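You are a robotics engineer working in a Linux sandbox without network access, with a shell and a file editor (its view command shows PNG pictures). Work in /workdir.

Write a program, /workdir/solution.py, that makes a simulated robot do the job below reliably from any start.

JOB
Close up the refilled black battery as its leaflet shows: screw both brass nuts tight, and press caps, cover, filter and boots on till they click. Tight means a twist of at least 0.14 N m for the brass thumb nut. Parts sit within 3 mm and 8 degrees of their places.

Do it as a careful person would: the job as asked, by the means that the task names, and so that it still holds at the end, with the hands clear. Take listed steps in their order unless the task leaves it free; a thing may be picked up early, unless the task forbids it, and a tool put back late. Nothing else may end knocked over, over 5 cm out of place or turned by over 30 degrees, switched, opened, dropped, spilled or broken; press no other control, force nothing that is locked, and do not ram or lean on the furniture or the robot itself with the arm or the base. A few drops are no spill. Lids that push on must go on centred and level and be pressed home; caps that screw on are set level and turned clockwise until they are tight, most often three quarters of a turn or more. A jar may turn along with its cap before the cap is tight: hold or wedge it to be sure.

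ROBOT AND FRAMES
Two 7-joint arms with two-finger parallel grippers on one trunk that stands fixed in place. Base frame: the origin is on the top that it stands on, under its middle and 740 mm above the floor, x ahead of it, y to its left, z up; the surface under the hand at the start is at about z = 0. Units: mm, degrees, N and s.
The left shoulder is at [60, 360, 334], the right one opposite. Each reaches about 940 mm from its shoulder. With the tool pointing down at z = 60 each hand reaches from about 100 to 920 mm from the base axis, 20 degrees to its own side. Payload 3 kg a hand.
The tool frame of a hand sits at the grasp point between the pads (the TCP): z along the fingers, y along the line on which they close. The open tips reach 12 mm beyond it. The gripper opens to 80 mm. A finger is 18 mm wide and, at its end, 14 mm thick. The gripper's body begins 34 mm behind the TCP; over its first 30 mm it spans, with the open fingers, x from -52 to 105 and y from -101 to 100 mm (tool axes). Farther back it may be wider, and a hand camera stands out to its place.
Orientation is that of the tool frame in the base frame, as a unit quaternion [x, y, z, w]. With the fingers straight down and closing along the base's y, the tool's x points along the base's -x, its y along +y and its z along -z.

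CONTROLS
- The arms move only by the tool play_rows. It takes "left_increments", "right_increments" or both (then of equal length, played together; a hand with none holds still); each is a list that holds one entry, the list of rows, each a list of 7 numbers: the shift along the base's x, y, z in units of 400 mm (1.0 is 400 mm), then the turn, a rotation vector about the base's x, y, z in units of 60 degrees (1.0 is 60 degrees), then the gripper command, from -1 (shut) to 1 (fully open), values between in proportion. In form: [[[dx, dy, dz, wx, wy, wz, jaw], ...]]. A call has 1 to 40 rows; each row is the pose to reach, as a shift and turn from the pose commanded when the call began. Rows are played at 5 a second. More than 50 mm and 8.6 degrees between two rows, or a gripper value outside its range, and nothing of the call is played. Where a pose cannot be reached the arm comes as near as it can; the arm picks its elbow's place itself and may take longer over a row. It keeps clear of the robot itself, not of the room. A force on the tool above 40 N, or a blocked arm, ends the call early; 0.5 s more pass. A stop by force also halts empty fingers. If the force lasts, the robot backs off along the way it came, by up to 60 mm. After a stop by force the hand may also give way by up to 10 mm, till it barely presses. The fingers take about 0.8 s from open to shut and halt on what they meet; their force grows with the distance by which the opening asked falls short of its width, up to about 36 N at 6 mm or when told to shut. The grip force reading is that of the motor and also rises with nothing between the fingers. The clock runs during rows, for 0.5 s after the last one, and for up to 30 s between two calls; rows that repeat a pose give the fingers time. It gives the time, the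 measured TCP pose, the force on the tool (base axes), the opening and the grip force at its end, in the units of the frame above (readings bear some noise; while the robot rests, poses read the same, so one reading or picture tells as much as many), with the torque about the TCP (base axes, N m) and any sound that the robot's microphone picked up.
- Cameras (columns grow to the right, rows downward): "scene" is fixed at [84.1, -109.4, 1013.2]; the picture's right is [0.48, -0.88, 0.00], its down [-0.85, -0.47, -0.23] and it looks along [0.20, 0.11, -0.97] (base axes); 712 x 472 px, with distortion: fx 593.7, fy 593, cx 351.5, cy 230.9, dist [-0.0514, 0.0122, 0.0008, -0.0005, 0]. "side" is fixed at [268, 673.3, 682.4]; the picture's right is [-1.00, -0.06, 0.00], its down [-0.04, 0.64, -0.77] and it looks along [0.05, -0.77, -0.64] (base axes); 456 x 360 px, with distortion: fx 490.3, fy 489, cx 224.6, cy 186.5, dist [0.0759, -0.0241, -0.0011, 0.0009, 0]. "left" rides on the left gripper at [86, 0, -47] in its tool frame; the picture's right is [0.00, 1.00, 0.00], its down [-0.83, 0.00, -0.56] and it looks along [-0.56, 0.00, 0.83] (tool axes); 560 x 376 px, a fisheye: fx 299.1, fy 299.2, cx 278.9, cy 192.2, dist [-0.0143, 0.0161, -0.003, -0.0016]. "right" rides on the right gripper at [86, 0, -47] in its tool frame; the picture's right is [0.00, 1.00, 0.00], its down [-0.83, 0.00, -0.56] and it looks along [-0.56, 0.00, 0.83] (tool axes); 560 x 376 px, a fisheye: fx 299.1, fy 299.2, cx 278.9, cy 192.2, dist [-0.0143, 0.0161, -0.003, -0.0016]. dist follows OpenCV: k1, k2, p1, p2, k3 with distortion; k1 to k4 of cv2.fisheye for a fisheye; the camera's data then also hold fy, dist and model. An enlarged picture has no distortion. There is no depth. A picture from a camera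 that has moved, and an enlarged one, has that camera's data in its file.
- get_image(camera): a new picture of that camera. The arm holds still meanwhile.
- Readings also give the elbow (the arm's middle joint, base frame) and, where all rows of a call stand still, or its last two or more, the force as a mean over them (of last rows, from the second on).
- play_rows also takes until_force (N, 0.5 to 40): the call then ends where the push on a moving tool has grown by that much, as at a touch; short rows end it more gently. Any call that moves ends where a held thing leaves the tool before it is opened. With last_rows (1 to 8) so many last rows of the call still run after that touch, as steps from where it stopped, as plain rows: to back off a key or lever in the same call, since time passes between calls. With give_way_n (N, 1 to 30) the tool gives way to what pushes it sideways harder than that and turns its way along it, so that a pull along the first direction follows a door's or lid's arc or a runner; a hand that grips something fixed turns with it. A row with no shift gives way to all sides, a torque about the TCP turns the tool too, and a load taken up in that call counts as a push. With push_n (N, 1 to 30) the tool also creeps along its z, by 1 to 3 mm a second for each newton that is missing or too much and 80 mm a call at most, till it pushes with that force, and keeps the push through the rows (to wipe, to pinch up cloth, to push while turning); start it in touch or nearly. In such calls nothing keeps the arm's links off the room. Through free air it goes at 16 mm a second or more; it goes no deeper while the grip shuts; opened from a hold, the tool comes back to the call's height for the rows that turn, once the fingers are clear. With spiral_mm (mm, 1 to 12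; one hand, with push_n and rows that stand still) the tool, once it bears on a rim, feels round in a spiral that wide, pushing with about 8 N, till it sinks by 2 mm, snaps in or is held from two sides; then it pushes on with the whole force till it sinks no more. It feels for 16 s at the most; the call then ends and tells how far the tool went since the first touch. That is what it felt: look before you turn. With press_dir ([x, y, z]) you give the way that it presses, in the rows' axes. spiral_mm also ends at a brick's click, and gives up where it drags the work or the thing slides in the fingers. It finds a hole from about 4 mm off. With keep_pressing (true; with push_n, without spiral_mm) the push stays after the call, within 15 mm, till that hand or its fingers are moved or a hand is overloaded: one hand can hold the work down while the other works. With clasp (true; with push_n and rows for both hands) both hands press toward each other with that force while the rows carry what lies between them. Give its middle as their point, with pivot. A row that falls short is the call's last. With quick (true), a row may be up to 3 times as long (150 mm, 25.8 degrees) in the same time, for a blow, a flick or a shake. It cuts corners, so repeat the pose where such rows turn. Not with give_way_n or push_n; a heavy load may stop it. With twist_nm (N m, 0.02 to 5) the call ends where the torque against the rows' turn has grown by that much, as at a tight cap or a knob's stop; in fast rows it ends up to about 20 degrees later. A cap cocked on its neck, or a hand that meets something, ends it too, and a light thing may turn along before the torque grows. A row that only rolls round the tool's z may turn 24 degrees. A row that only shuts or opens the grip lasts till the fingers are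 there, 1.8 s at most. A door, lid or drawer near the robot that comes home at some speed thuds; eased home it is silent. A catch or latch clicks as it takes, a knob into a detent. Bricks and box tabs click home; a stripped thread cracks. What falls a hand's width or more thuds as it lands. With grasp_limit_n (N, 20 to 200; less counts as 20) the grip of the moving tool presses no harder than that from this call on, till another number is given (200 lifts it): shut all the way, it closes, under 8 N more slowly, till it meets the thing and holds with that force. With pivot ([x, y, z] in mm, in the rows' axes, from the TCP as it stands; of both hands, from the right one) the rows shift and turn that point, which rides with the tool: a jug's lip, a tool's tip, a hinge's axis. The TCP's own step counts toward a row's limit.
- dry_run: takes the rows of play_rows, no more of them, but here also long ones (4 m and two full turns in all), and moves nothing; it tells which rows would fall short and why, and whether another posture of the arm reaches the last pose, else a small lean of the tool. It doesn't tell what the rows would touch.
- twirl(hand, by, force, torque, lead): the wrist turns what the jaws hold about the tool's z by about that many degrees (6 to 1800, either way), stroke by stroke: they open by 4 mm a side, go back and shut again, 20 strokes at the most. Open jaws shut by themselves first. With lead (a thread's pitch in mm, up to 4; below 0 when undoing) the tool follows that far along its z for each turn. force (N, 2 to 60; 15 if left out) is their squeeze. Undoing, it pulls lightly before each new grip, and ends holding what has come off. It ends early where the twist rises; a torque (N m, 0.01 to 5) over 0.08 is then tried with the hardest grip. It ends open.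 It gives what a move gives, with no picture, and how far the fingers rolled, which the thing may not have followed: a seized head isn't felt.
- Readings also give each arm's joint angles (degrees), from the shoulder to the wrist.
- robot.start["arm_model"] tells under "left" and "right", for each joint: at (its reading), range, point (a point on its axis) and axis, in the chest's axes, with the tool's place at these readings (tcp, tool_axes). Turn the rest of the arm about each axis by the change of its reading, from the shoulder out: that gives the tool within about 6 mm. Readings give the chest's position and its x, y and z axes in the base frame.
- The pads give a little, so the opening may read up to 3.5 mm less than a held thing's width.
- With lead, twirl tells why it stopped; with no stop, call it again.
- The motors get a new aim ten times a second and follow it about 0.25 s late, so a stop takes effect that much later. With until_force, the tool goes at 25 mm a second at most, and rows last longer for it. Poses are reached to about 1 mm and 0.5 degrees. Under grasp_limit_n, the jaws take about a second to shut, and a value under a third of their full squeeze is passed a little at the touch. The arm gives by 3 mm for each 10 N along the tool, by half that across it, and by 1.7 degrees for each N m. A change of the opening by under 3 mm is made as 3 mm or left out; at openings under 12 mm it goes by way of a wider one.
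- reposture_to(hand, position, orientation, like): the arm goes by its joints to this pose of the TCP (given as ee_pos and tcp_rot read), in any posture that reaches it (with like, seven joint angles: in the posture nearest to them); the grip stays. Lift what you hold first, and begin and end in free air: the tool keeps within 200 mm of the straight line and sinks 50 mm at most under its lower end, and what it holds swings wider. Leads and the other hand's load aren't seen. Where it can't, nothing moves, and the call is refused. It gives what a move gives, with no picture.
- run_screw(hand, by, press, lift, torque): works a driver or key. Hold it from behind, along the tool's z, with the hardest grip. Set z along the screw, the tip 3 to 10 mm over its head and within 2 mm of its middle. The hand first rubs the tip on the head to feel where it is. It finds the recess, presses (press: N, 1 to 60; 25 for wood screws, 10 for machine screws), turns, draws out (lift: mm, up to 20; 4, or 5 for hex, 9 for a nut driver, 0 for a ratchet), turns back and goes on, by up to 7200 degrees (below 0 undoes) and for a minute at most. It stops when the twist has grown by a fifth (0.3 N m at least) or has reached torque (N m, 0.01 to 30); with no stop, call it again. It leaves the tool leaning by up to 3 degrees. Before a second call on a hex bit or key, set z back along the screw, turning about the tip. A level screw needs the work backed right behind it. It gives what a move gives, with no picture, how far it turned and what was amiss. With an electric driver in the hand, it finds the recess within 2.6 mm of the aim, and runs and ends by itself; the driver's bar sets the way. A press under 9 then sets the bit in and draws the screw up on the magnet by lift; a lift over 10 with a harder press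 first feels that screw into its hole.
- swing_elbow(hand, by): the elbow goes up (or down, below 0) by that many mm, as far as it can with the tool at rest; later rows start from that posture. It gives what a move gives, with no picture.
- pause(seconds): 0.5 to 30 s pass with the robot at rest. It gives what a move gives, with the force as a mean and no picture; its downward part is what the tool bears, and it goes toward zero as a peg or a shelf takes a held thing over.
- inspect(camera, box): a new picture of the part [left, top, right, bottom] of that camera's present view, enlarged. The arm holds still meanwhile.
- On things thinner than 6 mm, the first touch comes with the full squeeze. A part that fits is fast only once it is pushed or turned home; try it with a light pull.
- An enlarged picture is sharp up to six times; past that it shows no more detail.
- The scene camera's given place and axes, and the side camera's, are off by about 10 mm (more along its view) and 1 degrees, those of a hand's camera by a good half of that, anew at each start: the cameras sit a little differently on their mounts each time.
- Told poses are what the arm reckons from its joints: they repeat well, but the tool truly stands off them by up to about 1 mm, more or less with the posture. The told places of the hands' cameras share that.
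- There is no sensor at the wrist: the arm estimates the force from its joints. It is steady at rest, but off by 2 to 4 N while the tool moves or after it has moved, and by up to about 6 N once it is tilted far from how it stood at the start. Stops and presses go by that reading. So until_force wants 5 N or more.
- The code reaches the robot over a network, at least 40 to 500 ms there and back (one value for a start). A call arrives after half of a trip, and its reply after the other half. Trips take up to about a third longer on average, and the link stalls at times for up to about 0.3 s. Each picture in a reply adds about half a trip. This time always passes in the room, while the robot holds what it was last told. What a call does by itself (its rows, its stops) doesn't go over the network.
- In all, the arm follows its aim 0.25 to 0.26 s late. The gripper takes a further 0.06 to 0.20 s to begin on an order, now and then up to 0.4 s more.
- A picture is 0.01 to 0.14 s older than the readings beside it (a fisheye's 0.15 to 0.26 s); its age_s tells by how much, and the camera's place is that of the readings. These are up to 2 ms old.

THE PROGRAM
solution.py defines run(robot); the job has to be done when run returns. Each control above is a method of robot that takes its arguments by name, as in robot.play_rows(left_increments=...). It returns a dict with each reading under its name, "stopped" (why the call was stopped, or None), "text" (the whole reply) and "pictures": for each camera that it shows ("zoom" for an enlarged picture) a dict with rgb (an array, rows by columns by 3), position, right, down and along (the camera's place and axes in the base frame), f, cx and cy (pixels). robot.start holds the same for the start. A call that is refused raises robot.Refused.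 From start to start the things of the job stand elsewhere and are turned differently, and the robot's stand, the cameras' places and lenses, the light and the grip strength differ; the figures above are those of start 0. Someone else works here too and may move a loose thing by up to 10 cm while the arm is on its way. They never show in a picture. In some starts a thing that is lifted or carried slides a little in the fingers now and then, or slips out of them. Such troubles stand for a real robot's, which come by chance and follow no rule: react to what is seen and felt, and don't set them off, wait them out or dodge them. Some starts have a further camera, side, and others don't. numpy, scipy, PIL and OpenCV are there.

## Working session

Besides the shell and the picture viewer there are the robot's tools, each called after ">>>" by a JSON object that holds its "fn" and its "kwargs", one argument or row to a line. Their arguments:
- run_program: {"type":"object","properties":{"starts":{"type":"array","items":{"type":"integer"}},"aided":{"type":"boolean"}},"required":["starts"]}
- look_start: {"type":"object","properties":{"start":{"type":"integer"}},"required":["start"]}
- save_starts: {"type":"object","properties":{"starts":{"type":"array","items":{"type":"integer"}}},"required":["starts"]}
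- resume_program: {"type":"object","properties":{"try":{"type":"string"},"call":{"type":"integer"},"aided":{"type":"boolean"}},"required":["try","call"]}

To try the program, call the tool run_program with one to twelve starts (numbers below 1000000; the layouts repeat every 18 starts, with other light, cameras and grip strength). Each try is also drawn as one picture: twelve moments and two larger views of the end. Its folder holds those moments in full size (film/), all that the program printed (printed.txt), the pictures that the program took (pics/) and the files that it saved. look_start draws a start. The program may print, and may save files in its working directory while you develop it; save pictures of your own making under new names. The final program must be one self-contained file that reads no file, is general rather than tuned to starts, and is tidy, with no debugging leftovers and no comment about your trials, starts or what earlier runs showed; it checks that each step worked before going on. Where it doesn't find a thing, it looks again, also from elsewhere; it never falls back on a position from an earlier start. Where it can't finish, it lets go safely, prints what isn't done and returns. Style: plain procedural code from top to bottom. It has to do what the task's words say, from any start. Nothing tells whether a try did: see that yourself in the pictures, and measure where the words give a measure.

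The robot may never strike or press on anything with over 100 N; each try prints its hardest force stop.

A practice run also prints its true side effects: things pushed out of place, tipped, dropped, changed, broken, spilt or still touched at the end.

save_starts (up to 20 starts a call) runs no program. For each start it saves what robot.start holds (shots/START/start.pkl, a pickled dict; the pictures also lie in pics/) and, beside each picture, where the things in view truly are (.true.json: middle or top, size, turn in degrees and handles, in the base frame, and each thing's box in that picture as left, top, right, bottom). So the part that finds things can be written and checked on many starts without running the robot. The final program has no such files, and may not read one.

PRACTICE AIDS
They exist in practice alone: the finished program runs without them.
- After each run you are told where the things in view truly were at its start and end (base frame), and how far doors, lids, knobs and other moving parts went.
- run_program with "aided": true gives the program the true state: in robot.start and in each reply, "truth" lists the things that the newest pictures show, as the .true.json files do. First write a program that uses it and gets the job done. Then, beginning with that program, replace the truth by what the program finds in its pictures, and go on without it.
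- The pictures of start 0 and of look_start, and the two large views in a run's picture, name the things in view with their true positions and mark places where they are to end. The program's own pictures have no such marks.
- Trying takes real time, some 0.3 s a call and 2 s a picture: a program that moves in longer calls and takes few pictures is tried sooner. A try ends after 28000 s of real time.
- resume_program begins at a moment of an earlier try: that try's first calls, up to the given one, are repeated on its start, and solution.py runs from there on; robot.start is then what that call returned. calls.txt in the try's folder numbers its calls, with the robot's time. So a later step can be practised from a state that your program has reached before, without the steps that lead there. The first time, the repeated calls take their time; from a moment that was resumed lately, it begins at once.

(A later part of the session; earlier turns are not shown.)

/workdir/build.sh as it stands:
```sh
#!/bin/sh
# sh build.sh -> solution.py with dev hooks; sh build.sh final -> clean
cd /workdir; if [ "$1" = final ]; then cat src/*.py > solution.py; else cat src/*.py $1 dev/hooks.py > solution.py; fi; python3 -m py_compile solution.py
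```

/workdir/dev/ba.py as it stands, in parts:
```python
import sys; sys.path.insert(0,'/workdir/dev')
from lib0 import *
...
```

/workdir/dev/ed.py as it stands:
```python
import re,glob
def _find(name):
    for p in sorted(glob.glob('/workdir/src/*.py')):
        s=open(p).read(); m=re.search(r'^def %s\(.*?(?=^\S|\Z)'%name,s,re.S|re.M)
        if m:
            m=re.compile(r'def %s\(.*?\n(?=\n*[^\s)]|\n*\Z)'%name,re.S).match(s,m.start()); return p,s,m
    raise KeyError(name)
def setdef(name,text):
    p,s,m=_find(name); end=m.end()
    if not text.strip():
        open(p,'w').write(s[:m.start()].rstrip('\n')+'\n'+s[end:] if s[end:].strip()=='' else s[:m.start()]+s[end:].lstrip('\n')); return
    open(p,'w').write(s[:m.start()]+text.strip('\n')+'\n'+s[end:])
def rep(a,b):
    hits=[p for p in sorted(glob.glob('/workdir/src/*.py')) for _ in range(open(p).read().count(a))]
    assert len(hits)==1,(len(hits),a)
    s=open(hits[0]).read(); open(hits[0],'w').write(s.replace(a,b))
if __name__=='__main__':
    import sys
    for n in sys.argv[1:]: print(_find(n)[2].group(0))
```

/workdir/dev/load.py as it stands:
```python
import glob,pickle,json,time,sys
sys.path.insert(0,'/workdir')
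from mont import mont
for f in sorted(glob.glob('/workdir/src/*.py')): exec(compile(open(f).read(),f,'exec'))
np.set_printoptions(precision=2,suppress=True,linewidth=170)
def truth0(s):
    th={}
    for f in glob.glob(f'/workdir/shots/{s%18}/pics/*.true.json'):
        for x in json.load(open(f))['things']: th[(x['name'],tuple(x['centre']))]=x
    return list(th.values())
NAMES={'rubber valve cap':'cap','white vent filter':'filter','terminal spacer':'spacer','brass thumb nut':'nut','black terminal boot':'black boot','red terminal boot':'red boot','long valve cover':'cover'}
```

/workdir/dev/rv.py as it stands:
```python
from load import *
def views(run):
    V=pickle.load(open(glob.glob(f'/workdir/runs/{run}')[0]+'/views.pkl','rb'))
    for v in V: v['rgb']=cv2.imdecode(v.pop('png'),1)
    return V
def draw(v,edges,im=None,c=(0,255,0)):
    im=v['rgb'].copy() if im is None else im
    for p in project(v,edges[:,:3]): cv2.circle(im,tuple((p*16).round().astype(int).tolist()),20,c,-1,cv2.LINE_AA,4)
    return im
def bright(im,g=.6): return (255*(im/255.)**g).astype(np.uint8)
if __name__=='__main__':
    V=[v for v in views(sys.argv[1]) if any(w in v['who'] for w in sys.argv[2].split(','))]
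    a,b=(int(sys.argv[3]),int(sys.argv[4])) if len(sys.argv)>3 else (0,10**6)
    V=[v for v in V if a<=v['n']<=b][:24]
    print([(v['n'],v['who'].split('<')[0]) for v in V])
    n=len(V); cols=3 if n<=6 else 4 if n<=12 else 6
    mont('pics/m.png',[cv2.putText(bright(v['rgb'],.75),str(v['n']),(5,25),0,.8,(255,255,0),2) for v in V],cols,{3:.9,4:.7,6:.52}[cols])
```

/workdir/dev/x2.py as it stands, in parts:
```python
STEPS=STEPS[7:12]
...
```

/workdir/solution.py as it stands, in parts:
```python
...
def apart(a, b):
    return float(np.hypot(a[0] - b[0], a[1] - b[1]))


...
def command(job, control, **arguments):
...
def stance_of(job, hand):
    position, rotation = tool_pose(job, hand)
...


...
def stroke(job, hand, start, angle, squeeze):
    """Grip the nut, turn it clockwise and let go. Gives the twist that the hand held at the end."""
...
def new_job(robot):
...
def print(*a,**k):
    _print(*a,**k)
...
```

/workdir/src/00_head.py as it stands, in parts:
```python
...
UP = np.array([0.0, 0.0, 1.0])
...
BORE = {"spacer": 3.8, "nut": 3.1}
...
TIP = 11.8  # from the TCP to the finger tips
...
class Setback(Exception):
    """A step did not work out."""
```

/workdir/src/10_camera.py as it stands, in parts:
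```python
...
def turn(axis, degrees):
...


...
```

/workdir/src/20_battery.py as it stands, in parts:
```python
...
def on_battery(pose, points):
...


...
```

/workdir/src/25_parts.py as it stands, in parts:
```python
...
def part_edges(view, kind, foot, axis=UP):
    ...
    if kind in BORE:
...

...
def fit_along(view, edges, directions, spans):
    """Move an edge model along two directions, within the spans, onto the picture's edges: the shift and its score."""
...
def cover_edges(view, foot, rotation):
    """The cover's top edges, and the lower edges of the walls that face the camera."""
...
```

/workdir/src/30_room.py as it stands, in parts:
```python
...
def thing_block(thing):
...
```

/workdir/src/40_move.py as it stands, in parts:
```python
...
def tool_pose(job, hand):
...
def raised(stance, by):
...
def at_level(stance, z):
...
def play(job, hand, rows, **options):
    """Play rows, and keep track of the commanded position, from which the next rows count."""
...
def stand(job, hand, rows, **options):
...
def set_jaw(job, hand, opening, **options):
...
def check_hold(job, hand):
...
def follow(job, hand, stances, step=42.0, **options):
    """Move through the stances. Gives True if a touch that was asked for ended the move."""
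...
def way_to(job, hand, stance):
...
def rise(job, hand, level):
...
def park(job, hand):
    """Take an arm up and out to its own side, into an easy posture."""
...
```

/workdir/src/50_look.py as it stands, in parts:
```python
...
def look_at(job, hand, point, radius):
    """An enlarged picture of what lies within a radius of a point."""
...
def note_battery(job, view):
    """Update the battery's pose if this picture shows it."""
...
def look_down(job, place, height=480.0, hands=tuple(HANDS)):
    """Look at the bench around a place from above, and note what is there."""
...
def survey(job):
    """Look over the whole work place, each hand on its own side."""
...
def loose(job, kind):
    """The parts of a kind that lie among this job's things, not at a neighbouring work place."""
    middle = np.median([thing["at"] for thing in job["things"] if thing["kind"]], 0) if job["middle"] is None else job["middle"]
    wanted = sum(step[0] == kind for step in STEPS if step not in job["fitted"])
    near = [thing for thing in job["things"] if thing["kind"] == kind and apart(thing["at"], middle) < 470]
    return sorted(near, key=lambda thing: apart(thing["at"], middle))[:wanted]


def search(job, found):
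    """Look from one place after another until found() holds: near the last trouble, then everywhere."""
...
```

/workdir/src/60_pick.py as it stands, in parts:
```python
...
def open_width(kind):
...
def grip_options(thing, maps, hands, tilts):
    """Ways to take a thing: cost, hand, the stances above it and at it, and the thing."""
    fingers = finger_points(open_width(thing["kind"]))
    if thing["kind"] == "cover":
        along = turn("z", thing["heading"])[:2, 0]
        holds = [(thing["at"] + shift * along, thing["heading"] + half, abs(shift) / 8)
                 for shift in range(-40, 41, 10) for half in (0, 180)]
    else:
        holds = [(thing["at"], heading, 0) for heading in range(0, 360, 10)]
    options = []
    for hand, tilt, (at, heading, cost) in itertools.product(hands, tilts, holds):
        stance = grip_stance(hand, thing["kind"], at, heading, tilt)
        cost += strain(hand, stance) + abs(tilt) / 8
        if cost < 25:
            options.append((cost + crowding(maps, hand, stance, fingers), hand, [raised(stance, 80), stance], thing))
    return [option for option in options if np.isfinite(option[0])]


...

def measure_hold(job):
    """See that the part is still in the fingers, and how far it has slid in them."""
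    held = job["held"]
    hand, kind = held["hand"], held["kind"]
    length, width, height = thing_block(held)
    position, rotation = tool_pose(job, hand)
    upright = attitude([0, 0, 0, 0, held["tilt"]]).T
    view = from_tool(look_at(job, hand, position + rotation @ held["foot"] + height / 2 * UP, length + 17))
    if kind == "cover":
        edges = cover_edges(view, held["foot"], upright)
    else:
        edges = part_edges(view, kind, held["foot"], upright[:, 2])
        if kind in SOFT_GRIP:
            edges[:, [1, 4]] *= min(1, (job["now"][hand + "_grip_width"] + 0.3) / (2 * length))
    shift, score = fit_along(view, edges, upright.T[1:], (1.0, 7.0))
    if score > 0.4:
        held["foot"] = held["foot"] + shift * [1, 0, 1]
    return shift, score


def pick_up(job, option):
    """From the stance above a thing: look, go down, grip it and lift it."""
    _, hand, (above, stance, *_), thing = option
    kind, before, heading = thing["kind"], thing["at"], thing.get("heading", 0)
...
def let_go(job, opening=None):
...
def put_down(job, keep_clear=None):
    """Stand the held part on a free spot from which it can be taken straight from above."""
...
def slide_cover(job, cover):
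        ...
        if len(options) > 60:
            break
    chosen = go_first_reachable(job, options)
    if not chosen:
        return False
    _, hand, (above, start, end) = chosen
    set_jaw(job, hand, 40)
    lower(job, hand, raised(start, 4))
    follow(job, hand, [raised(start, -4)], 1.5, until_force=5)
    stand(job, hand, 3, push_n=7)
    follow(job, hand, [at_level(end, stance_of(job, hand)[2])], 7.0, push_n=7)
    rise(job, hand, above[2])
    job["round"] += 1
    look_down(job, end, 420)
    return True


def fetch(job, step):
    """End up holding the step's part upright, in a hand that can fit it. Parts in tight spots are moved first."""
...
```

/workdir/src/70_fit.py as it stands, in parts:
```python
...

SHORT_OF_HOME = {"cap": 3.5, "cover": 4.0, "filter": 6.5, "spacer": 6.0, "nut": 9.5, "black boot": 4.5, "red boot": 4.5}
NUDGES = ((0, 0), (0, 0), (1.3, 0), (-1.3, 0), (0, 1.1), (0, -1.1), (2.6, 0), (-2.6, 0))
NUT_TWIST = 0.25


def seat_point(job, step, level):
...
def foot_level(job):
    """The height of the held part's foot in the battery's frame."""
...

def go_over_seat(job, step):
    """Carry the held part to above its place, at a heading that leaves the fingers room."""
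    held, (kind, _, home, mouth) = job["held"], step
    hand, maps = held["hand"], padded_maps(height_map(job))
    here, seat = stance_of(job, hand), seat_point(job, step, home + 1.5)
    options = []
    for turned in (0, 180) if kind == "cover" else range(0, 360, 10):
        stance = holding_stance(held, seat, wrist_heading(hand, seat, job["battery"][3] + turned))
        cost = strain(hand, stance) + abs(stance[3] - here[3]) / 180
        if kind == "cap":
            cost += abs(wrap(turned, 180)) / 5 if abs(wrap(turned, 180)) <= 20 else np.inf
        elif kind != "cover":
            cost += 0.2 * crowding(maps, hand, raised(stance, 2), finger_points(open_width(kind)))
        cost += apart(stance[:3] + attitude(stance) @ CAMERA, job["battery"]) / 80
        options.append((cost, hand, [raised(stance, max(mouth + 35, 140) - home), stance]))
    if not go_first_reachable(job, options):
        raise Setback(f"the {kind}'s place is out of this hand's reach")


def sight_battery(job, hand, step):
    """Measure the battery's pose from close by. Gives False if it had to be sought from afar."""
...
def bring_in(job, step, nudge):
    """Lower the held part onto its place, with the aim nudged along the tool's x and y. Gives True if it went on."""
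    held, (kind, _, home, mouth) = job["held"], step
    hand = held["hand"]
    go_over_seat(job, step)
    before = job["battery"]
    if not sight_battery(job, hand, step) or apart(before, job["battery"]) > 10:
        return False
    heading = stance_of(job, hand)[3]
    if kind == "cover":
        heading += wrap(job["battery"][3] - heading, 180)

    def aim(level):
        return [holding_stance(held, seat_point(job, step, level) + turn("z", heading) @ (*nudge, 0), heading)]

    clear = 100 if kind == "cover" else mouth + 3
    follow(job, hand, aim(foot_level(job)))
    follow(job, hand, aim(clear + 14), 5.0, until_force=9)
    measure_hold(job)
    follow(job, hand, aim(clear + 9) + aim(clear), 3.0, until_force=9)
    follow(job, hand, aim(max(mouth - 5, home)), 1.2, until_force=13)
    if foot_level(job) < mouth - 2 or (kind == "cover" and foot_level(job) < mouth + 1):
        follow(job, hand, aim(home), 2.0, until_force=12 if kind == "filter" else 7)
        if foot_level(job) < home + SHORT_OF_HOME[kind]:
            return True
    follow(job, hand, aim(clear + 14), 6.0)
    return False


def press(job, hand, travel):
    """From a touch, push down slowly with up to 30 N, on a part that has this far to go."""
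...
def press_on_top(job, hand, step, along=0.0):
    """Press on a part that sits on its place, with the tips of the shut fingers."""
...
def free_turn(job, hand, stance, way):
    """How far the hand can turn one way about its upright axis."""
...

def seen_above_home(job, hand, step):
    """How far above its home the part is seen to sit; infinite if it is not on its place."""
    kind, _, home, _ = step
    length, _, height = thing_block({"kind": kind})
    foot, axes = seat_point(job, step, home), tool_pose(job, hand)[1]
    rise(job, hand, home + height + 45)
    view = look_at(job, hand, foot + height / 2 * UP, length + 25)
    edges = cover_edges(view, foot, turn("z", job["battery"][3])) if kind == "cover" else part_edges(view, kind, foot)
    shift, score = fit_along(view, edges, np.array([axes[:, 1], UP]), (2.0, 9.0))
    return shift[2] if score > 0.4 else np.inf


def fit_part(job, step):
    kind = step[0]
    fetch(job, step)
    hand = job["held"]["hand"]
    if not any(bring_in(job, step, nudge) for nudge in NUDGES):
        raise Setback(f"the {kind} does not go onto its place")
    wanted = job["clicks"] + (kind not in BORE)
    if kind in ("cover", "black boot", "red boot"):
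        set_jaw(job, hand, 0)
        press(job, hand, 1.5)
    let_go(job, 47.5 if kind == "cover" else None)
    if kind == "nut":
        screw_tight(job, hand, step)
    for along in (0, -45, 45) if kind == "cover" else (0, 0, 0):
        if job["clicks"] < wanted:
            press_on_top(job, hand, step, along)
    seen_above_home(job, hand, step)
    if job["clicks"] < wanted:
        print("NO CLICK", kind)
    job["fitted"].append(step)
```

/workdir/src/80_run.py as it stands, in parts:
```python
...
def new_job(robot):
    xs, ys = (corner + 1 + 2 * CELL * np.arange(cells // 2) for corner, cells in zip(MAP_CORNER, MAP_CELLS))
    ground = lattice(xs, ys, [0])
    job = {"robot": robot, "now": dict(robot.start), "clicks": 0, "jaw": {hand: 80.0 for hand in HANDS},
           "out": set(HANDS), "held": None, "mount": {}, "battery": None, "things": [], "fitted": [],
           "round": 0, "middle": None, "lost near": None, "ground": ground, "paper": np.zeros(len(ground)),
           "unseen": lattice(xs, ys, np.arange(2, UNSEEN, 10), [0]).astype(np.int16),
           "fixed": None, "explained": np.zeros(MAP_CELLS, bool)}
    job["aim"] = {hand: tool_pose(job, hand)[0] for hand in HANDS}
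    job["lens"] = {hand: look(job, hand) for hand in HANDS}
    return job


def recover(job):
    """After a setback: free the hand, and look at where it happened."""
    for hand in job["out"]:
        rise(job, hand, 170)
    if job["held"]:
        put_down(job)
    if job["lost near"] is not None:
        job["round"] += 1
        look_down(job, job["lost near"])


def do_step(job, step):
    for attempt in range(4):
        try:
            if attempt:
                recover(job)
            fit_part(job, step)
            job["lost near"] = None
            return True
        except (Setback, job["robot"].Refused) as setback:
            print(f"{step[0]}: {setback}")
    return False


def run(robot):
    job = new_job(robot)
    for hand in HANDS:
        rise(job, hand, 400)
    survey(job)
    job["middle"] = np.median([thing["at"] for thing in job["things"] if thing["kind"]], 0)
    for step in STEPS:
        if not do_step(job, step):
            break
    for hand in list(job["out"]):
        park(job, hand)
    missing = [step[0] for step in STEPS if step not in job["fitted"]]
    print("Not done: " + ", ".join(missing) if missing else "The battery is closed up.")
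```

```bash
cd /workdir && grep -h "twirl" runs/012_start5/solution.py; grep -h "twirl" runs/01[012]_*/trace.txt | sed -e 's/, /,/g' | cut -c1-330 | head -24
cat > dev/x3.py <<'EOF'
def run(robot):
    job=new_job(robot); hand='left'; job['jaw'][hand]=27.
    centre=stance_of(job,hand); centre[:3]=[405.5,-74.3,118.2]
    def nut():
        r=command(job,'get_image',camera=hand)
        t=min((t for t in r['truth'] if 'nut' in t['name']),key=lambda t:apart(t['centre'],centre))
        return t
    print(nut())
    start=centre+[0,0,0,120,0]
    last=nut()['yaw']
    for k,(a,s) in enumerate([(240,20)]*11+[(15,200)]*4+[(60,200)]*2):
        tw=stroke(job,hand,start,a,s); t=nut()
        print(k,a,s,'turned',(last-t['yaw'])%360,'z',t['foot_top_z'],'tw',round(tw,2)); last=t['yaw']
    for tq in (0.18,0.25,0.3):
        r=command(job,'twirl',hand=hand,by=60,force=20,torque=tq,lead=1); t=nut()
        print('twirl',tq,'turned',(last-t['yaw'])%360,[l for l in r['text'].splitlines() if not l.startswith(('left_','right_','chest'))]); last=t['yaw']
EOF
sh build.sh dev/x3.py
```

```text
        reply = command(job, "twirl", hand=hand, by=900, force=20, torque=NUT_TWIST, lead=1.0)
    command(job, "twirl", hand=hand, by=90, force=20, torque=NUT_TWIST, lead=1.0)
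298 591.0 screw_tight<<module> twirl r [331.3,42.7,118.1] F [1.6,-0.3,1.2] Tz 0.16 w 28.1 0.0 {'by': 1080} fingers rolled: 1010.0 | strokes: 7
320 694.2 screw_tight<<module> twirl l [327.7,-78.9,119.3] F [0.0,0.2,-0.3] Tz 0.0 w 28.4 0.1 {'by': 1080} fingers rolled: 1080.0 | strokes: 7
321 753.8 screw_tight<<module> twirl l [327.4,-78.2,117.9] F [-0.8,0.3,-0.6] Tz 0.1 w 28.1 0.0 {'by': 1080} fingers rolled: 940.0 | strokes: 6
359 747.0 screw_tight<_run_module_as_main twirl r [328.3,40.5,119.4] F [0.1,-0.7,0.0] Tz 0.1 w 28.1 0.0 {'by': 900} fingers rolled: 900.0 | strokes: 7
360 807.4 screw_tight<_run_module_as_main twirl r [328.1,40.5,116.0] F [0.5,0.9,-0.9] Tz 0.1 w 28.1 0.0 {'by': 900} fingers rolled: 900.0 | strokes: 7
361 873.0 screw_tight<_run_module_as_main twirl r [328.1,40.1,114.6] F [1.9,1.3,0.3] Tz 0.12 w 27.3 0.1 {'by': 900} fingers rolled: 900.0 | strokes: 7
362 930.0 screw_tight<_run_module_as_main twirl r [328.3,40.5,114.7] F [0.8,-0.6,-2.7] Tz 0.0 w 27.8 0.1 {'by': 900} fingers rolled: 415.0 | strokes: 8 | stopped: the twist at the wrist rose to the torque asked for
363 945.9 screw_tight<_run_module_as_main twirl r [328.1,40.4,114.8] F [2.5,-0.8,0.7] Tz -0.02 w 28.1 0.0 {'by': 90} fingers rolled: 90.0 | strokes: 2
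388 1044.2 screw_tight<_run_module_as_main twirl l [328.4,-81.7,120.5] F [-0.6,0.2,-0.7] Tz 0.07 w 28.4 0.0 {'by': 900} fingers rolled: 900.0 | strokes: 6
389 1103.3 screw_tight<_run_module_as_main twirl l [328.6,-81.9,117.8] F [-0.6,0.5,-1.4] Tz 0.12 w 28.4 0.1 {'by': 900} fingers rolled: 900.0 | strokes: 6
390 1149.3 screw_tight<_run_module_as_main twirl l [327.8,-82.1,117.4] F [-0.1,1.1,0.1] Tz 0.26 w 28.1 0.1 {'by': 900} fingers rolled: 414.0 | strokes: 5 | stopped: it turns too hard,or the strokes slip,at about 0.23 N m
391 1158.0 screw_tight<_run_module_as_main twirl l [327.4,-80.5,118.0] F [-0.9,-0.3,-0.9] Tz 0.05 w 28.4 0.1 {'by': 90} fingers rolled: 90.0 | strokes: 2
388 790.7 screw_tight<_run_module_as_main twirl l [283.5,-71.6,120.1] F [-1.0,0.6,0.7] Tz 0.22 w 28.1 0.0 {'by': 900} fingers rolled: 900.0 | strokes: 7
389 850.7 screw_tight<_run_module_as_main twirl l [283.0,-70.5,117.0] F [-1.7,0.1,0.3] Tz 0.28 w 28.0 0.0 {'by': 900} fingers rolled: 900.0 | strokes: 7
390 898.9 screw_tight<_run_module_as_main twirl l [283.2,-69.3,117.5] F [-1.9,1.4,1.1] Tz 0.36 w 27.9 0.0 {'by': 900} fingers rolled: 525.0 | strokes: 6 | stopped: the twist at the wrist rose to the torque asked for
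391 908.2 screw_tight<_run_module_as_main twirl l [283.4,-68.8,118.0] F [-0.5,0.4,0.7] Tz 0.02 w 28.1 0.0 {'by': 90} fingers rolled: 90.0 | strokes: 2
417 1001.4 screw_tight<_run_module_as_main twirl l [405.5,-73.1,119.9] F [-0.9,-0.7,0.0] Tz 0.17 w 28.0 0.1 {'by': 900} fingers rolled: 900.0 | strokes: 6
418 1062.0 screw_tight<_run_module_as_main twirl l [404.4,-72.1,118.1] F [-0.4,0.0,0.4] Tz -0.02 w 28.0 0.0 {'by': 900} fingers rolled: 900.0 | strokes: 7
419 1127.1 screw_tight<_run_module_as_main twirl l [403.8,-71.1,119.7] F [-0.2,0.4,0.4] Tz 0.08 w 27.9 0.0 {'by': 900} fingers rolled: 900.0 | strokes: 7
420 1196.2 screw_tight<_run_module_as_main twirl l [401.7,-71.1,124.3] F [-0.7,1.2,1.9] Tz 0.21 w 27.9 0.0 {'by': 900} fingers rolled: 900.0 | strokes: 7
421 1227.0 screw_tight<_run_module_as_main twirl l [404.2,-74.4,127.2] F [-2.3,0.0,1.1] Tz 0.15 w 0.0 24.1 {'by': 900} fingers rolled: 231.0 | strokes: 3 | stopped: the grip shut on nothing
422 1229.3 screw_tight<_run_module_as_main twirl l [404.2,-74.4,127.2] F [-2.1,0.0,1.2] Tz 0.15 w 0.0 24.5 {'by': 90} fingers rolled: 0.0 | strokes: 0 | stopped: the jaws are shut,and hold nothing
547 947.1 screw_tight<_run_module_as_main twirl l [203.4,-8.1,120.2] F [-0.2,-0.7,0.0] Tz 0.02 w 28.0 0.0 {'by': 900} fingers rolled: 900.0 | strokes: 7
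548 1007.2 screw_tight<_run_module_as_main twirl l [203.4,-8.0,118.1] F [1.2,0.1,1.6] Tz 0.15 w 28.0 0.0 {'by': 900} fingers rolled: 900.0 | strokes: 7
```

>>> {"fn": "resume_program", "kwargs": {
  "try": "013_start5",
  "call": 292,
  "aided": true
}}

```text
start 5: the program ran to its end; ended at 780 s after 112 calls; force stops 0; side effects: none; picture: runs/014_start5/film.png
truly, at the start (base frame, mm): refilled battery middle [344.0, -103.0, 58.0], turned -1.0 degrees; terminal spacer middle [321.0, -319.0, 5.0], turned 10.0 degrees; terminal spacer middle [236.0, -38.0, 5.0], turned -133.0 degrees; rubber valve cap middle [289.0, 164.0, 6.0], turned -91.0 degrees; rubber valve cap middle [100.0, -98.0, 6.0], turned 177.0 degrees; rubber valve cap middle [311.0, 115.0, 6.0], turned -110.0 degrees; rubber valve cap middle [280.0, -217.0, 6.0], turned -90.0 degrees; rubber valve cap middle [114.0, -9.0, 6.0], turned 120.0 degrees; rubber valve cap middle [121.0, -56.0, 6.0], turned -161.0 degrees; long valve cover middle [401.0, 71.0, 7.0], turned -107.0 degrees; white vent filter middle [295.0, -254.0, 9.0], turned -36.0 degrees; brass thumb nut middle [245.0, -312.0, 6.0], turned 5.0 degrees; brass thumb nut middle [420.0, -312.0, 6.0], turned -57.0 degrees; red terminal boot middle [53.0, -148.0, 15.0], turned -148.0 degrees; black terminal boot middle [373.0, -207.0, 15.0], turned 43.0 degrees; leaflet middle [612.0, -217.0, 133.0], turned -86.0 degrees
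truly, at the end (base frame, mm): refilled battery middle [343.0, -103.0, 58.0], turned -1.0 degrees; terminal spacer middle [284.0, -72.0, 98.0], turned -92.0 degrees; terminal spacer middle [405.0, -75.0, 98.0], turned -47.0 degrees; rubber valve cap middle [289.0, 164.0, 6.0], turned -91.0 degrees; rubber valve cap middle [100.0, -98.0, 6.0], turned 177.0 degrees; rubber valve cap middle [311.0, 115.0, 6.0], turned -110.0 degrees; rubber valve cap middle [280.0, -217.0, 6.0], turned -90.0 degrees; rubber valve cap middle [114.0, -9.0, 6.0], turned 120.0 degrees; rubber valve cap middle [121.0, -56.0, 6.0], turned -161.0 degrees; long valve cover middle [401.0, 71.0, 7.0], turned -107.0 degrees; white vent filter middle [344.0, -72.0, 95.0], turned -38.0 degrees; brass thumb nut middle [405.0, -74.0, 108.0], turned 46.0 degrees; brass thumb nut middle [283.0, -72.0, 108.0], turned -118.0 degrees; red terminal boot middle [53.0, -148.0, 15.0], turned -148.0 degrees; black terminal boot middle [373.0, -207.0, 15.0], turned 43.0 degrees; leaflet middle [612.0, -217.0, 133.0], turned -86.0 degrees
{'name': 'brass thumb nut', 'centre': [405.0, -74.0, 114.0], 'size': [18.0, 18.0, 11.0], 'yaw': 54.0, 'tilt': 0, 'foot_top_z': [109.0, 120.0]}
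0 240 20 turned 233.0 z [108.0, 119.0] tw -0.12
1 240 20 turned 240.0 z [108.0, 119.0] tw -0.02
2 240 20 turned 240.0 z [107.0, 118.0] tw 0.07
3 240 20 turned 239.0 z [106.0, 117.0] tw -0.02
4 240 20 turned 240.0 z [106.0, 117.0] tw -0.12
5 240 20 turned 240.0 z [105.0, 116.0] tw -0.04
6 240 20 turned 240.0 z [104.0, 115.0] tw -0.1
7 240 20 turned 240.0 z [104.0, 115.0] tw 0.0
8 240 20 turned 240.0 z [103.0, 114.0] tw 0.04
9 240 20 turned 8.0 z [103.0, 114.0] tw -0.06
10 240 20 turned 1.0 z [103.0, 114.0] tw -0.05
11 15 200 turned 2.0 z [103.0, 114.0] tw 0.17
12 15 200 turned 1.0 z [103.0, 114.0] tw 0.1
13 15 200 turned 0.0 z [103.0, 114.0] tw 0.1
14 15 200 turned 1.0 z [103.0, 114.0] tw 0.13
15 60 200 turned 2.0 z [103.0, 114.0] tw 0.1
16 60 200 turned 1.0 z [103.0, 114.0] tw 0.13
twirl 0.18 turned 0.0 ['t: 763.3', 'fingers rolled: 60.0', 'strokes: 1']
twirl 0.25 turned 0.0 ['t: 771.4', 'fingers rolled: 60.0', 'strokes: 1']
twirl 0.3 turned 0.0 ['t: 779.2', 'fingers rolled: 60.0', 'strokes: 1']
```

```bash
cd /workdir && wc -l runs/014_start5/calls.txt; tail -8 runs/014_start5/calls.txt
cat > dev/x3.py <<'EOF'
def run(robot):
    job=new_job(robot); hand='left'; job['jaw'][hand]=27.
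    centre=stance_of(job,hand); centre[:3]=[405.5,-74.3,118.2]
    def rd():
        n=job['now']; return (n[hand+'_ee_pos'][2],n[hand+'_ft_force'][2])
    for z0 in (121,):
        follow(job,hand,[at_level(centre,z0)],2.0)
        set_jaw(job,hand,0,grasp_limit_n=200); out=[rd()]
        for k in range(14):
            r=play(job,hand,[[0,0,-.5/400,0,0,0,-1]]+[[0,0,-1/400,0,0,0,-1]]); out.append(rd())
            if r['stopped'] or rd()[1]>33 or rd()[0]<113: break
        print(out,job['now'][hand+'_grip_force']);
        follow(job,hand,[raised(stance_of(job,hand),0)],1.0)
        set_jaw(job,hand,27); print(rd())
    def T(): return job['now'][hand+'_ft_torque'][2]
    for z0 in (118,114):
      for jaw in (27,0):
        job['jaw'][hand]=27
        follow(job,hand,[at_level(centre,z0)],2.0); set_jaw(job,hand,jaw); out=[T()]; h=[stance_of(job,hand)[3]]
        for k in range(10):
            play(job,hand,[[0,0,0,0,0,-3*i/60,jaw/40-1] for i in (1,2)]); out.append(T()); h.append(stance_of(job,hand)[3])
        stand(job,hand,5); out.append(T()); set_jaw(job,hand,27); out.append(T())
        print(z0,jaw,out,np.diff(h).round(1).tolist())
    for jaw in (27,0):
      out=[]
      for tq in (.1,.15,.2,.25,.3,.35):
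        job['jaw'][hand]=27; stand(job,hand,2)
        follow(job,hand,[at_level(centre,117)+[0,0,0,10,0],at_level(centre,117)],2.0); set_jaw(job,hand,jaw)
        r=play(job,hand,[[0,0,0,0,0,-2*i/60,jaw/40-1] for i in range(1,21)],twist_nm=tq)
        out.append((tq,r['stopped'] and round(centre[3]-stance_of(job,hand)[3])))
      print(jaw,out)
    set_jaw(job,hand,27)
EOF
sh build.sh dev/x3.py
```

```text
404 runs/014_start5/calls.txt
397 754.5 s play_rows
398 754.9 s get_image
399 763.3 s twirl
400 763.6 s get_image
401 771.4 s twirl
402 771.8 s get_image
403 779.2 s twirl
404 779.6 s get_image
```

>>> {"fn": "resume_program", "kwargs": {
  "try": "014_start5",
  "call": 398,
  "aided": true
}}

```text
start 5: the program ran to its end; ended at 958 s after 124 calls; force stops 0; side effects: none; picture: runs/015_start5/film.png
truly, at the start (base frame, mm): refilled battery middle [344.0, -103.0, 58.0], turned -1.0 degrees; terminal spacer middle [321.0, -319.0, 5.0], turned 10.0 degrees; terminal spacer middle [236.0, -38.0, 5.0], turned -133.0 degrees; rubber valve cap middle [289.0, 164.0, 6.0], turned -91.0 degrees; rubber valve cap middle [100.0, -98.0, 6.0], turned 177.0 degrees; rubber valve cap middle [311.0, 115.0, 6.0], turned -110.0 degrees; rubber valve cap middle [280.0, -217.0, 6.0], turned -90.0 degrees; rubber valve cap middle [114.0, -9.0, 6.0], turned 120.0 degrees; rubber valve cap middle [121.0, -56.0, 6.0], turned -161.0 degrees; long valve cover middle [401.0, 71.0, 7.0], turned -107.0 degrees; white vent filter middle [295.0, -254.0, 9.0], turned -36.0 degrees; brass thumb nut middle [245.0, -312.0, 6.0], turned 5.0 degrees; brass thumb nut middle [420.0, -312.0, 6.0], turned -57.0 degrees; red terminal boot middle [53.0, -148.0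, 15.0], turned -148.0 degrees; black terminal boot middle [373.0, -207.0, 15.0], turned 43.0 degrees; leaflet middle [612.0, -217.0, 133.0], turned -86.0 degrees
truly, at the end (base frame, mm): refilled battery middle [344.0, -103.0, 58.0], turned -1.0 degrees; terminal spacer middle [284.0, -72.0, 98.0], turned -92.0 degrees; terminal spacer middle [405.0, -75.0, 98.0], turned -48.0 degrees; rubber valve cap middle [289.0, 164.0, 6.0], turned -91.0 degrees; rubber valve cap middle [100.0, -98.0, 6.0], turned 177.0 degrees; rubber valve cap middle [311.0, 115.0, 6.0], turned -110.0 degrees; rubber valve cap middle [280.0, -217.0, 6.0], turned -90.0 degrees; rubber valve cap middle [114.0, -9.0, 6.0], turned 120.0 degrees; rubber valve cap middle [121.0, -56.0, 6.0], turned -161.0 degrees; long valve cover middle [401.0, 71.0, 7.0], turned -107.0 degrees; white vent filter middle [344.0, -72.0, 95.0], turned -38.0 degrees; brass thumb nut middle [405.0, -74.0, 108.0], turned 43.0 degrees; brass thumb nut middle [283.0, -72.0, 108.0], turned -118.0 degrees; red terminal boot middle [53.0, -148.0, 15.0], turned -148.0 degrees; black terminal boot middle [373.0, -207.0, 15.0], turned 43.0 degrees; leaflet middle [612.0, -217.0, 133.0], turned -86.0 degrees
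[(120.8, 0.3), (120.8, 2.5), (120.8, 5.4), (120.8, 8.0), (120.8, 10.4), (120.8, 13.0), (120.8, 15.8), (120.6, 17.9), (120.5, 20.6), (120.4, 23.4), (120.4, 26.6), (120.4, 29.3), (120.1, 32.0), (120.1, 34.3)] 30.7
(120.1, 0.1)
118 27 [0.22, 0.28, 0.18, 0.04, 0.12, 0.34, 0.13, 0.29, 0.33, 0.19, 0.25, 0.26, 0.26] [-5.9, -6.2, -5.9, -6.1, -5.9, -6.2, -6.0, -5.7, -6.4, -5.8]
118 0 [0.02, 0.28, 0.24, 0.23, 0.22, 0.2, 0.11, 0.11, 0.43, 0.46, 0.26, 0.19, 0.14] [-6.0, -5.8, -5.8, -6.0, -6.2, -6.0, -6.2, -5.6, -6.1, -6.0]
114 27 [0.26, 0.22, 0.16, 0.0, 0.09, 0.18, 0.18, 0.18, 0.13, 0.28, 0.25, 0.26, 0.25] [-6.1, -5.9, -6.0, -6.0, -6.1, -6.2, -5.7, -6.0, -6.0, -6.3]
114 0 [0.01, 0.27, 0.32, 0.38, 0.47, 0.3, 0.3, 0.2, 0.48, 0.39, 0.23, 0.18, 0.08] [-5.8, -6.1, -5.6, -5.9, -6.1, -6.3, -6.1, -5.6, -6.0, -6.1]
27 [(0.1, 1), (0.15, 5), (0.2, 1), (0.25, None), (0.3, None), (0.35, None)]
0 [(0.1, 0), (0.15, 6), (0.2, 3), (0.25, 21), (0.3, 3), (0.35, 6)]
```

```bash
cd /workdir && grep -l crack runs/*/trace.txt; cat > dev/s1.py <<'EOF'
from rv import *
import collections
S=collections.defaultdict(list)
for run in ['012_start14','012_start5','012_start9','013_start12','013_start6']:
    V=views(run)
    for v in V:
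        w=v['who'].split('<')[0]
        if w=='seen_above_home':
            step=[s for s in (STEPS if run.startswith('012') else STEPS[7:12]) if s not in v['fitted']][0]
            kind,_,home,_=step
            foot=on_battery(v['battery'],(*step[1],home))
            e=cover_edges(v,foot,turn('z',v['battery'][3])) if kind=='cover' else part_edges(v,kind,foot)
            sh,sc=fit_along(v,e,np.array([v['tool'][1][:,1],UP]),(2.,9.)); S['there '+kind].append((round(sc,2),round(sh[2],1)))
            if kind=='spacer':
                sh,sc=fit_along(v,part_edges(v,'nut',foot+9*UP),np.array([v['tool'][1][:,1],UP]),(2.,9.)); S['absent nut'].append((round(sc,2),round(sh[2],1)))
            if kind=='nut':
                sh,sc=fit_along(v,part_edges(v,'black boot',foot-12.5*UP),np.array([v['tool'][1][:,1],UP]),(2.,9.)); S['absent boot'].append((round(sc,2),round(sh[2],1)))
        if w=='sight_battery':
            step=[s for s in (STEPS if run.startswith('012') else STEPS[7:12]) if s not in v['fitted']][0]
            kind,_,home,_=step
            if kind in('cap','spacer','filter'):
                foot=on_battery(v['battery'],(*step[1],home))
                sh,sc=fit_along(v,part_edges(v,kind,foot),np.array([v['tool'][1][:,1],UP]),(2.,9.)); S['absent '+kind].append((round(sc,2),round(sh[2],1)))
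for k in sorted(S): print(k,[(float(a),float(b)) for a,b in S[k]][:12])
EOF
python3 dev/s1.py; for r in 012_start14 012_start5 012_start9; do grep -E "measure_hold|STEP" runs/$r/trace.txt | awk '/STEP/{print $3,s; s=""; next}{s=s" "$NF}' | tr '\n' ';'; echo; done
```

```text
absent boot [(0.34, -7.9), (0.46, -8.1), (0.3, -5.3), (0.29, 9.2), (0.3, -8.2), (0.34, -9.2), (0.3, -9.0), (0.38, -8.0), (0.3, -8.6), (0.36, -7.4)]
absent cap [(0.32, 1.7), (0.41, -8.5), (0.32, -9.7), (0.38, -8.8), (0.32, -9.0), (0.34, -9.3), (0.32, -8.6), (0.32, -9.5), (0.32, -8.9), (0.32, -7.9), (0.34, -7.5), (0.27, 3.4)]
absent filter [(0.25, -0.5), (0.14, -10.0), (0.12, -10.3), (0.14, -8.2), (0.2, -9.3)]
absent nut [(0.38, -9.5), (0.4, 0.1), (0.29, -0.3), (0.31, -9.7), (0.4, -9.0), (0.37, 0.1), (0.29, 6.2), (0.35, 0.8), (0.4, -9.5), (0.22, 3.4)]
absent spacer [(0.41, -6.2), (0.35, -7.7), (0.46, -6.8), (0.44, -5.7), (0.46, -6.5), (0.4, -3.4), (0.51, -6.8), (0.44, 6.6), (0.38, -8.9), (0.32, -4.0)]
there black boot [(0.86, 0.5), (0.73, 0.2), (0.84, 0.3)]
there cap [(0.86, 0.3), (0.84, -0.3), (0.86, 0.5), (0.89, 0.3), (0.86, -0.0), (0.8, 0.0), (0.95, 0.2), (0.91, 0.3), (0.98, 0.2), (0.84, -0.2), (0.96, 0.2), (0.8, 0.0)]
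there cover [(0.73, -0.5), (0.49, 0.5), (0.73, 0.1)]
there filter [(0.71, 0.1), (0.71, 0.5), (0.84, 0.4), (0.71, -0.1), (0.75, 0.1)]
there nut [(0.89, 0.7), (0.86, 1.1), (0.65, 3.4), (0.31, -4.4), (0.94, 1.0), (0.9, -0.2), (0.96, -0.1), (0.87, 1.2), (0.87, 0.4), (0.84, 1.1)]
there red boot [(0.89, -0.2), (0.89, 0.1), (0.96, -0.2)]
there spacer [(0.85, -0.0), (0.69, 0.3), (0.79, -0.4), (0.75, 0.0), (0.71, 1.9), (0.84, 0.7), (0.87, -0.1), (0.69, 1.2), (0.87, 1.2), (0.79, 1.0)]
cap  0.91 0.75;cap  0.82 0.75;cap  0.86 0.48;cap  0.82 0.82;cap  0.75 0.77;cap  0.84 0.86;cover  0.7 0.83;filter  0.61 0.66;spacer  0.71 0.78;spacer  0.76 0.72;nut  0.88 0.85;nut  0.85 0.82;black  0.84 0.77;red  0.95 0.95;
cap  0.93 0.84;cap  0.95 0.91;cap  0.93 0.84;cap  0.89 0.84;cap  0.89 0.95;cap  0.93 0.91;cover  0.66 0.74;filter  0.75 0.66;spacer  0.82 0.84;spacer  0.85 0.87;nut  0.93 0.93;nut  0.79 0.82;black  0.77 0.82;red  1.0 0.84 0.89;
cap  0.95 0.93;cap  0.98 0.95;cap  0.91 0.91;cap  0.95 0.98 0.91;cap  1.0 1.0 0.89;cap  1.0 0.93 0.91;cover  0.82 0.7;filter  0.75 0.75;spacer  0.59 0.74;spacer  0.84 0.82 0.85;nut  0.82 0.82;nut  0.91 0.78 0.76;black  0.89 0.91;red  0.95 0.95;
```

```bash
cd /workdir && cp -r src /tmp/src_bak1 && cat > /tmp/e.py <<'EOF'
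import sys; sys.path.insert(0,'/workdir/dev')
from ed import *
rep('''NUT_TWIST = 0.25
''','''NUT_TURNS = 6.6  # the thread takes six
NUT_TWIST = 0.28  # N m, with room for what the arm's reckoning is off by
''')
rep('''SHORT_OF_HOME = {''','''# A part is going on once it is this deep past the level at which it enters, and on once it is this near to home.
ENTERED = {"cap": 2.0, "cover": -1.0, "filter": 0.9, "spacer": 2.0, "nut": 2.0, "black boot": 2.0, "red boot": 2.0}
SHORT_OF_HOME = {''')
rep('''    if foot_level(job) < mouth - 2 or (kind == "cover" and foot_level(job) < mouth + 1):''','''    if foot_level(job) < mouth - ENTERED[kind]:''')
rep('''def go_over_seat(job, step):
    """Carry the held part to above its place, at a heading that leaves the fingers room."""
    held, (kind, _, home, mouth) = job["held"], step
''','''def go_over_seat(job, step, held):
    """Go to above a part's place, at a heading that leaves the fingers room."""
    kind, _, home, mouth = step
''')
rep('''    go_over_seat(job, step)
''','''    go_over_seat(job, step, held)
''')
setdef('roll','''
def roll(job, hand, angle, sink, step, **options):
    """Turn the hand about its upright axis, and lower it meanwhile. Gives True if the twist asked for stopped it."""
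    count = int(np.ceil(abs(angle) / step)) + 1
    rows = [[0, 0, -sink * share / 400, 0, 0, angle * share / 60, job["jaw"][hand] / 40 - 1]
            for share in np.minimum(np.arange(1, count + 2) / count, 1).tolist()]
    stopped = play(job, hand, rows, **options)["stopped"]
    if stopped and "limit" in stopped:
        raise Setback(stopped)
    return bool(stopped and options)
''')
setdef('stroke','''
def stroke(job, hand, start, angle, squeeze, **options):
    """Grip the nut, turn it clockwise and let go."""
    roll(job, hand, start[3] - stance_of(job, hand)[3], job["aim"][hand][2] - start[2], 22)
    if np.linalg.norm(stance_of(job, hand) - start) > 1.2:
        follow(job, hand, [start])
    gripped = set_jaw(job, hand, 0, grasp_limit_n=squeeze) > 15
    stopped = gripped and roll(job, hand, -angle, angle / 240, angle / 14, **options)
    set_jaw(job, hand, open_width("nut"), grasp_limit_n=200)
    if not gripped:
        raise Setback("the fingers did not close on the nut")
    return stopped
''')
setdef('screw_tight','''
def screw_tight(job, hand, step, turns):
    """Run the nut down with a light grip, then turn on with the hardest till the fingers slip, and try the twist."""
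    centre = np.r_[seat_point(job, step, step[2] + 3.0 + TIP), stance_of(job, hand)[3], 0]
    follow(job, hand, [at_level(centre, stance_of(job, hand)[2]), centre], 2.0, until_force=9)
    back, forth = free_turn(job, hand, centre, 1), free_turn(job, hand, centre, -1)
    angle = min(back - forth, 240)
    if angle < 40:
        raise Setback("the hand has no room to turn the nut")
    start = centre + [0, 0, 0, np.clip(angle / 2, angle + forth, back), 0]
    for _ in range(int(np.ceil(turns * 360 / angle))):
        stroke(job, hand, start, angle, 20)
    start = centre + [0, 0, 0, np.clip(20, 40 + forth, back), 0]
    for _ in range(3):
        stroke(job, hand, start, 30, 200)
    if not any(stroke(job, hand, start, 40, 200, twist_nm=NUT_TWIST) for _ in range(5)):
        raise Setback("the nut is not tight")
''')
setdef('seen_above_home','''
def seen_above_home(job, hand, step):
    """See that the part is on its place, if need be from other sides. Gives its height above home."""
    kind, _, home, _ = step
    length, _, height = thing_block({"kind": kind})
    rise(job, hand, home + height + 45)
    for swing in (0, 20, -40):
        if swing:
            follow(job, hand, way_to(job, hand, stance_of(job, hand) + [0, 0, 12, swing, 0]))
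            note_battery(job, look_at(job, hand, on_battery(job["battery"], (0, 0, 90)), 110))
        foot = seat_point(job, step, home)
        view = look_at(job, hand, foot + height / 2 * UP, length + 25)
        edges = cover_edges(view, foot, turn("z", job["battery"][3])) if kind == "cover" else part_edges(view, kind, foot)
        shift, score = fit_along(view, edges, np.array([tool_pose(job, hand)[1][:, 1], UP]), (2.0, 9.0))
        if score > 0.45 and shift[2] > -3:
            return shift[2]
    job["set on"], job["lost near"] = None, foot[:2]
    raise Setback(f"the {kind} is not on its place")
''')
setdef('fit_part','''
def set_on(job, step):
    """Fetch the step's part and leave it on its place. The cover and the boots are pressed as they are held."""
    kind = step[0]
    fetch(job, step)
    if not any(bring_in(job, step, nudge) for nudge in NUDGES):
        raise Setback(f"the {kind} does not go onto its place")
    job["set on"] = held = job["held"]
    if kind in ("cover", "black boot", "red boot"):
        set_jaw(job, held["hand"], 0)
        press(job, held["hand"], 1.5)
    let_go(job, 47.5 if kind == "cover" else None)


def fit_part(job, step, clicks):
    """Set the part on, unless it is there already, and make it fast: so many clicks must have been heard by then."""
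    kind, turns = step[0], NUT_TURNS
    if job["set on"]:
        hand = job["set on"]["hand"]
        go_over_seat(job, step, job["set on"])
        if not sight_battery(job, hand, step):
            go_over_seat(job, step, job["set on"])
        set_jaw(job, hand, open_width(kind))
        turns = seen_above_home(job, hand, step) + 1
    else:
        set_on(job, step)
        hand = job["set on"]["hand"]
    if kind == "nut":
        screw_tight(job, hand, step, turns)
    for along in (0, -45, 45) if kind == "cover" else (0, 0):
        if job["clicks"] < clicks:
            press_on_top(job, hand, step, along)
    if job["clicks"] < clicks:
        raise Setback(f"the {kind} has not clicked")
    if kind in BORE and seen_above_home(job, hand, step) > (2.5 if kind == "nut" else SHORT_OF_HOME[kind]):
        raise Setback(f"the {kind} is not down")
    rise(job, hand, 150)
''')
setdef('recover','''
def recover(job):
    """After a setback: free the hand, and look at where it happened."""
    for hand in job["out"]:
        if job["held"] and job["held"] is job["set on"]:
            let_go(job)
        rise(job, hand, 170)
    if job["held"]:
        measure_hold(job, insist=False)
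        put_down(job)
    if job["lost near"] is not None:
        job["round"] += 1
        look_down(job, job["lost near"])
''')
setdef('do_step','''
def do_step(job, step):
    clicks = job["clicks"] + (step[0] not in BORE)
    for attempt in range(7):
        try:
            if attempt:
                recover(job)
            fit_part(job, step, clicks)
        except (Setback, job["robot"].Refused) as setback:
            print(f"{step[0]}: {setback}")
            continue
        job["fitted"].append(step)
        job["set on"] = job["lost near"] = None
        return True
    return False


def withdraw(job):
    """Put down what is still held, and take the hands away."""
    for _ in range(3):
        try:
            if job["held"]:
                recover(job)
            for hand in list(job["out"]):
                park(job, hand)
            return
        except (Setback, job["robot"].Refused) as setback:
            print(f"withdrawing: {setback}")


def get_bearings(job):
    """Find the battery and the middle of its parts."""
    for _ in range(3):
        try:
            for hand in job["out"]:
                rise(job, hand, 400)
            survey(job)
            parts = [thing["at"] for thing in job["things"] if thing["kind"]]
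            if parts:
                job["middle"] = np.median(parts, 0)
                return search(job, lambda: job["battery"] is not None)
        except (Setback, job["robot"].Refused) as setback:
            print(f"looking round: {setback}")
    return False
''')
setdef('run','''
def run(robot):
    job = new_job(robot)
    if get_bearings(job):
        for step in STEPS:
            if not do_step(job, step):
                break
    withdraw(job)
    missing = [step[0] for step in STEPS if step not in job["fitted"]]
    print("Not done: " + ", ".join(missing) if missing else "The battery is closed up.")
''')
rep('''"held": None, "mount"''','''"held": None, "set on": None, "mount"''')
rep('''    middle = np.median([thing["at"] for thing in job["things"] if thing["kind"]], 0) if job["middle"] is None else job["middle"]
''','''    middle = job["middle"]
''')
rep('''def measure_hold(job):
    """See that the part is still in the fingers, and how far it has slid in them."""''','''def measure_hold(job, insist=True):
    """See that the part is still upright in the fingers, and how far it has slid in them."""''')
rep('''    if score > 0.4:
        held["foot"] = held["foot"] + shift * [1, 0, 1]
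    return shift, score
''','''    if score > 0.4:
        held["foot"] = held["foot"] + shift * [1, 0, 1]
    if score <= 0.4 or job["now"][hand + "_grip_force"] < 0.3 and score < 0.6:
        set_jaw(job, hand, 0)
        check_hold(job, hand)
        if insist:
            raise Setback(f"the {kind} sits askew in the fingers")
''')
rep('for shift in range(-40, 41, 10)','for shift in range(-36, 37, 9)')
rep('''    follow(job, hand, [raised(start, -4)], 1.5, until_force=5)
    stand(job, hand, 3, push_n=7)
    follow(job, hand, [at_level(end, stance_of(job, hand)[2])], 7.0, push_n=7)
''','''    follow(job, hand, [raised(start, -4)], 0.5, until_force=5)
    level = stance_of(job, hand)[2] - 3
    follow(job, hand, [at_level(start, level)], 0.5)
    follow(job, hand, [at_level(end, level)], 6.0)
''')
EOF
python3 /tmp/e.py && sh build.sh && grep -h "stopped in" runs/015_start5/trace.txt | cut -c60-260 | head -3; grep -h "limit" runs/01[0-2]*/trace.txt | head -2 | cut -c80-300
```

```text
.22 w 27.2 0.1 {'twist_nm': 0.1} stopped in row 2 (left hand): the torque grew by the amount asked; the commanded pose is now the measured one
34 w 27.2 0.0 {'twist_nm': 0.15} stopped in row 4 (left hand): the torque grew by the amount asked; the commanded pose is now the measured one
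15 w 27.2 0.1 {'twist_nm': 0.2} stopped in row 3 (left hand): the torque grew by the amount asked; the commanded pose is now the measured one
w 13.3 30.2 {'push_n': 30} stopped in row 4 (right hand): the force on the tool passed its limit at 40 N (the readings are from after the stop); the commanded pose is now the measured one
6 w 13.3 30.4 {'push_n': 30} stopped in row 3 (right hand): the force on the tool passed its limit at 89 N (the readings are from after the stop); the commanded pose is now the measured one
```

```bash
cd /workdir && cat > /tmp/e.py <<'EOF'
import sys; sys.path.insert(0,'/workdir/dev')
from ed import *
rep('''    level = stance_of(job, hand)[2] - 3
    follow(job, hand, [at_level(start, level)], 0.5)
    follow(job, hand, [at_level(end, level)], 6.0)
''','''    levels = stance_of(job, hand)[2] - np.linspace(0.5, 3, 6)
    follow(job, hand, [at_level(start, level) for level in levels] + [at_level(end, levels[-1])], 8.0)
''')
EOF
python3 /tmp/e.py && sh build.sh
```

```text
(no output)
```

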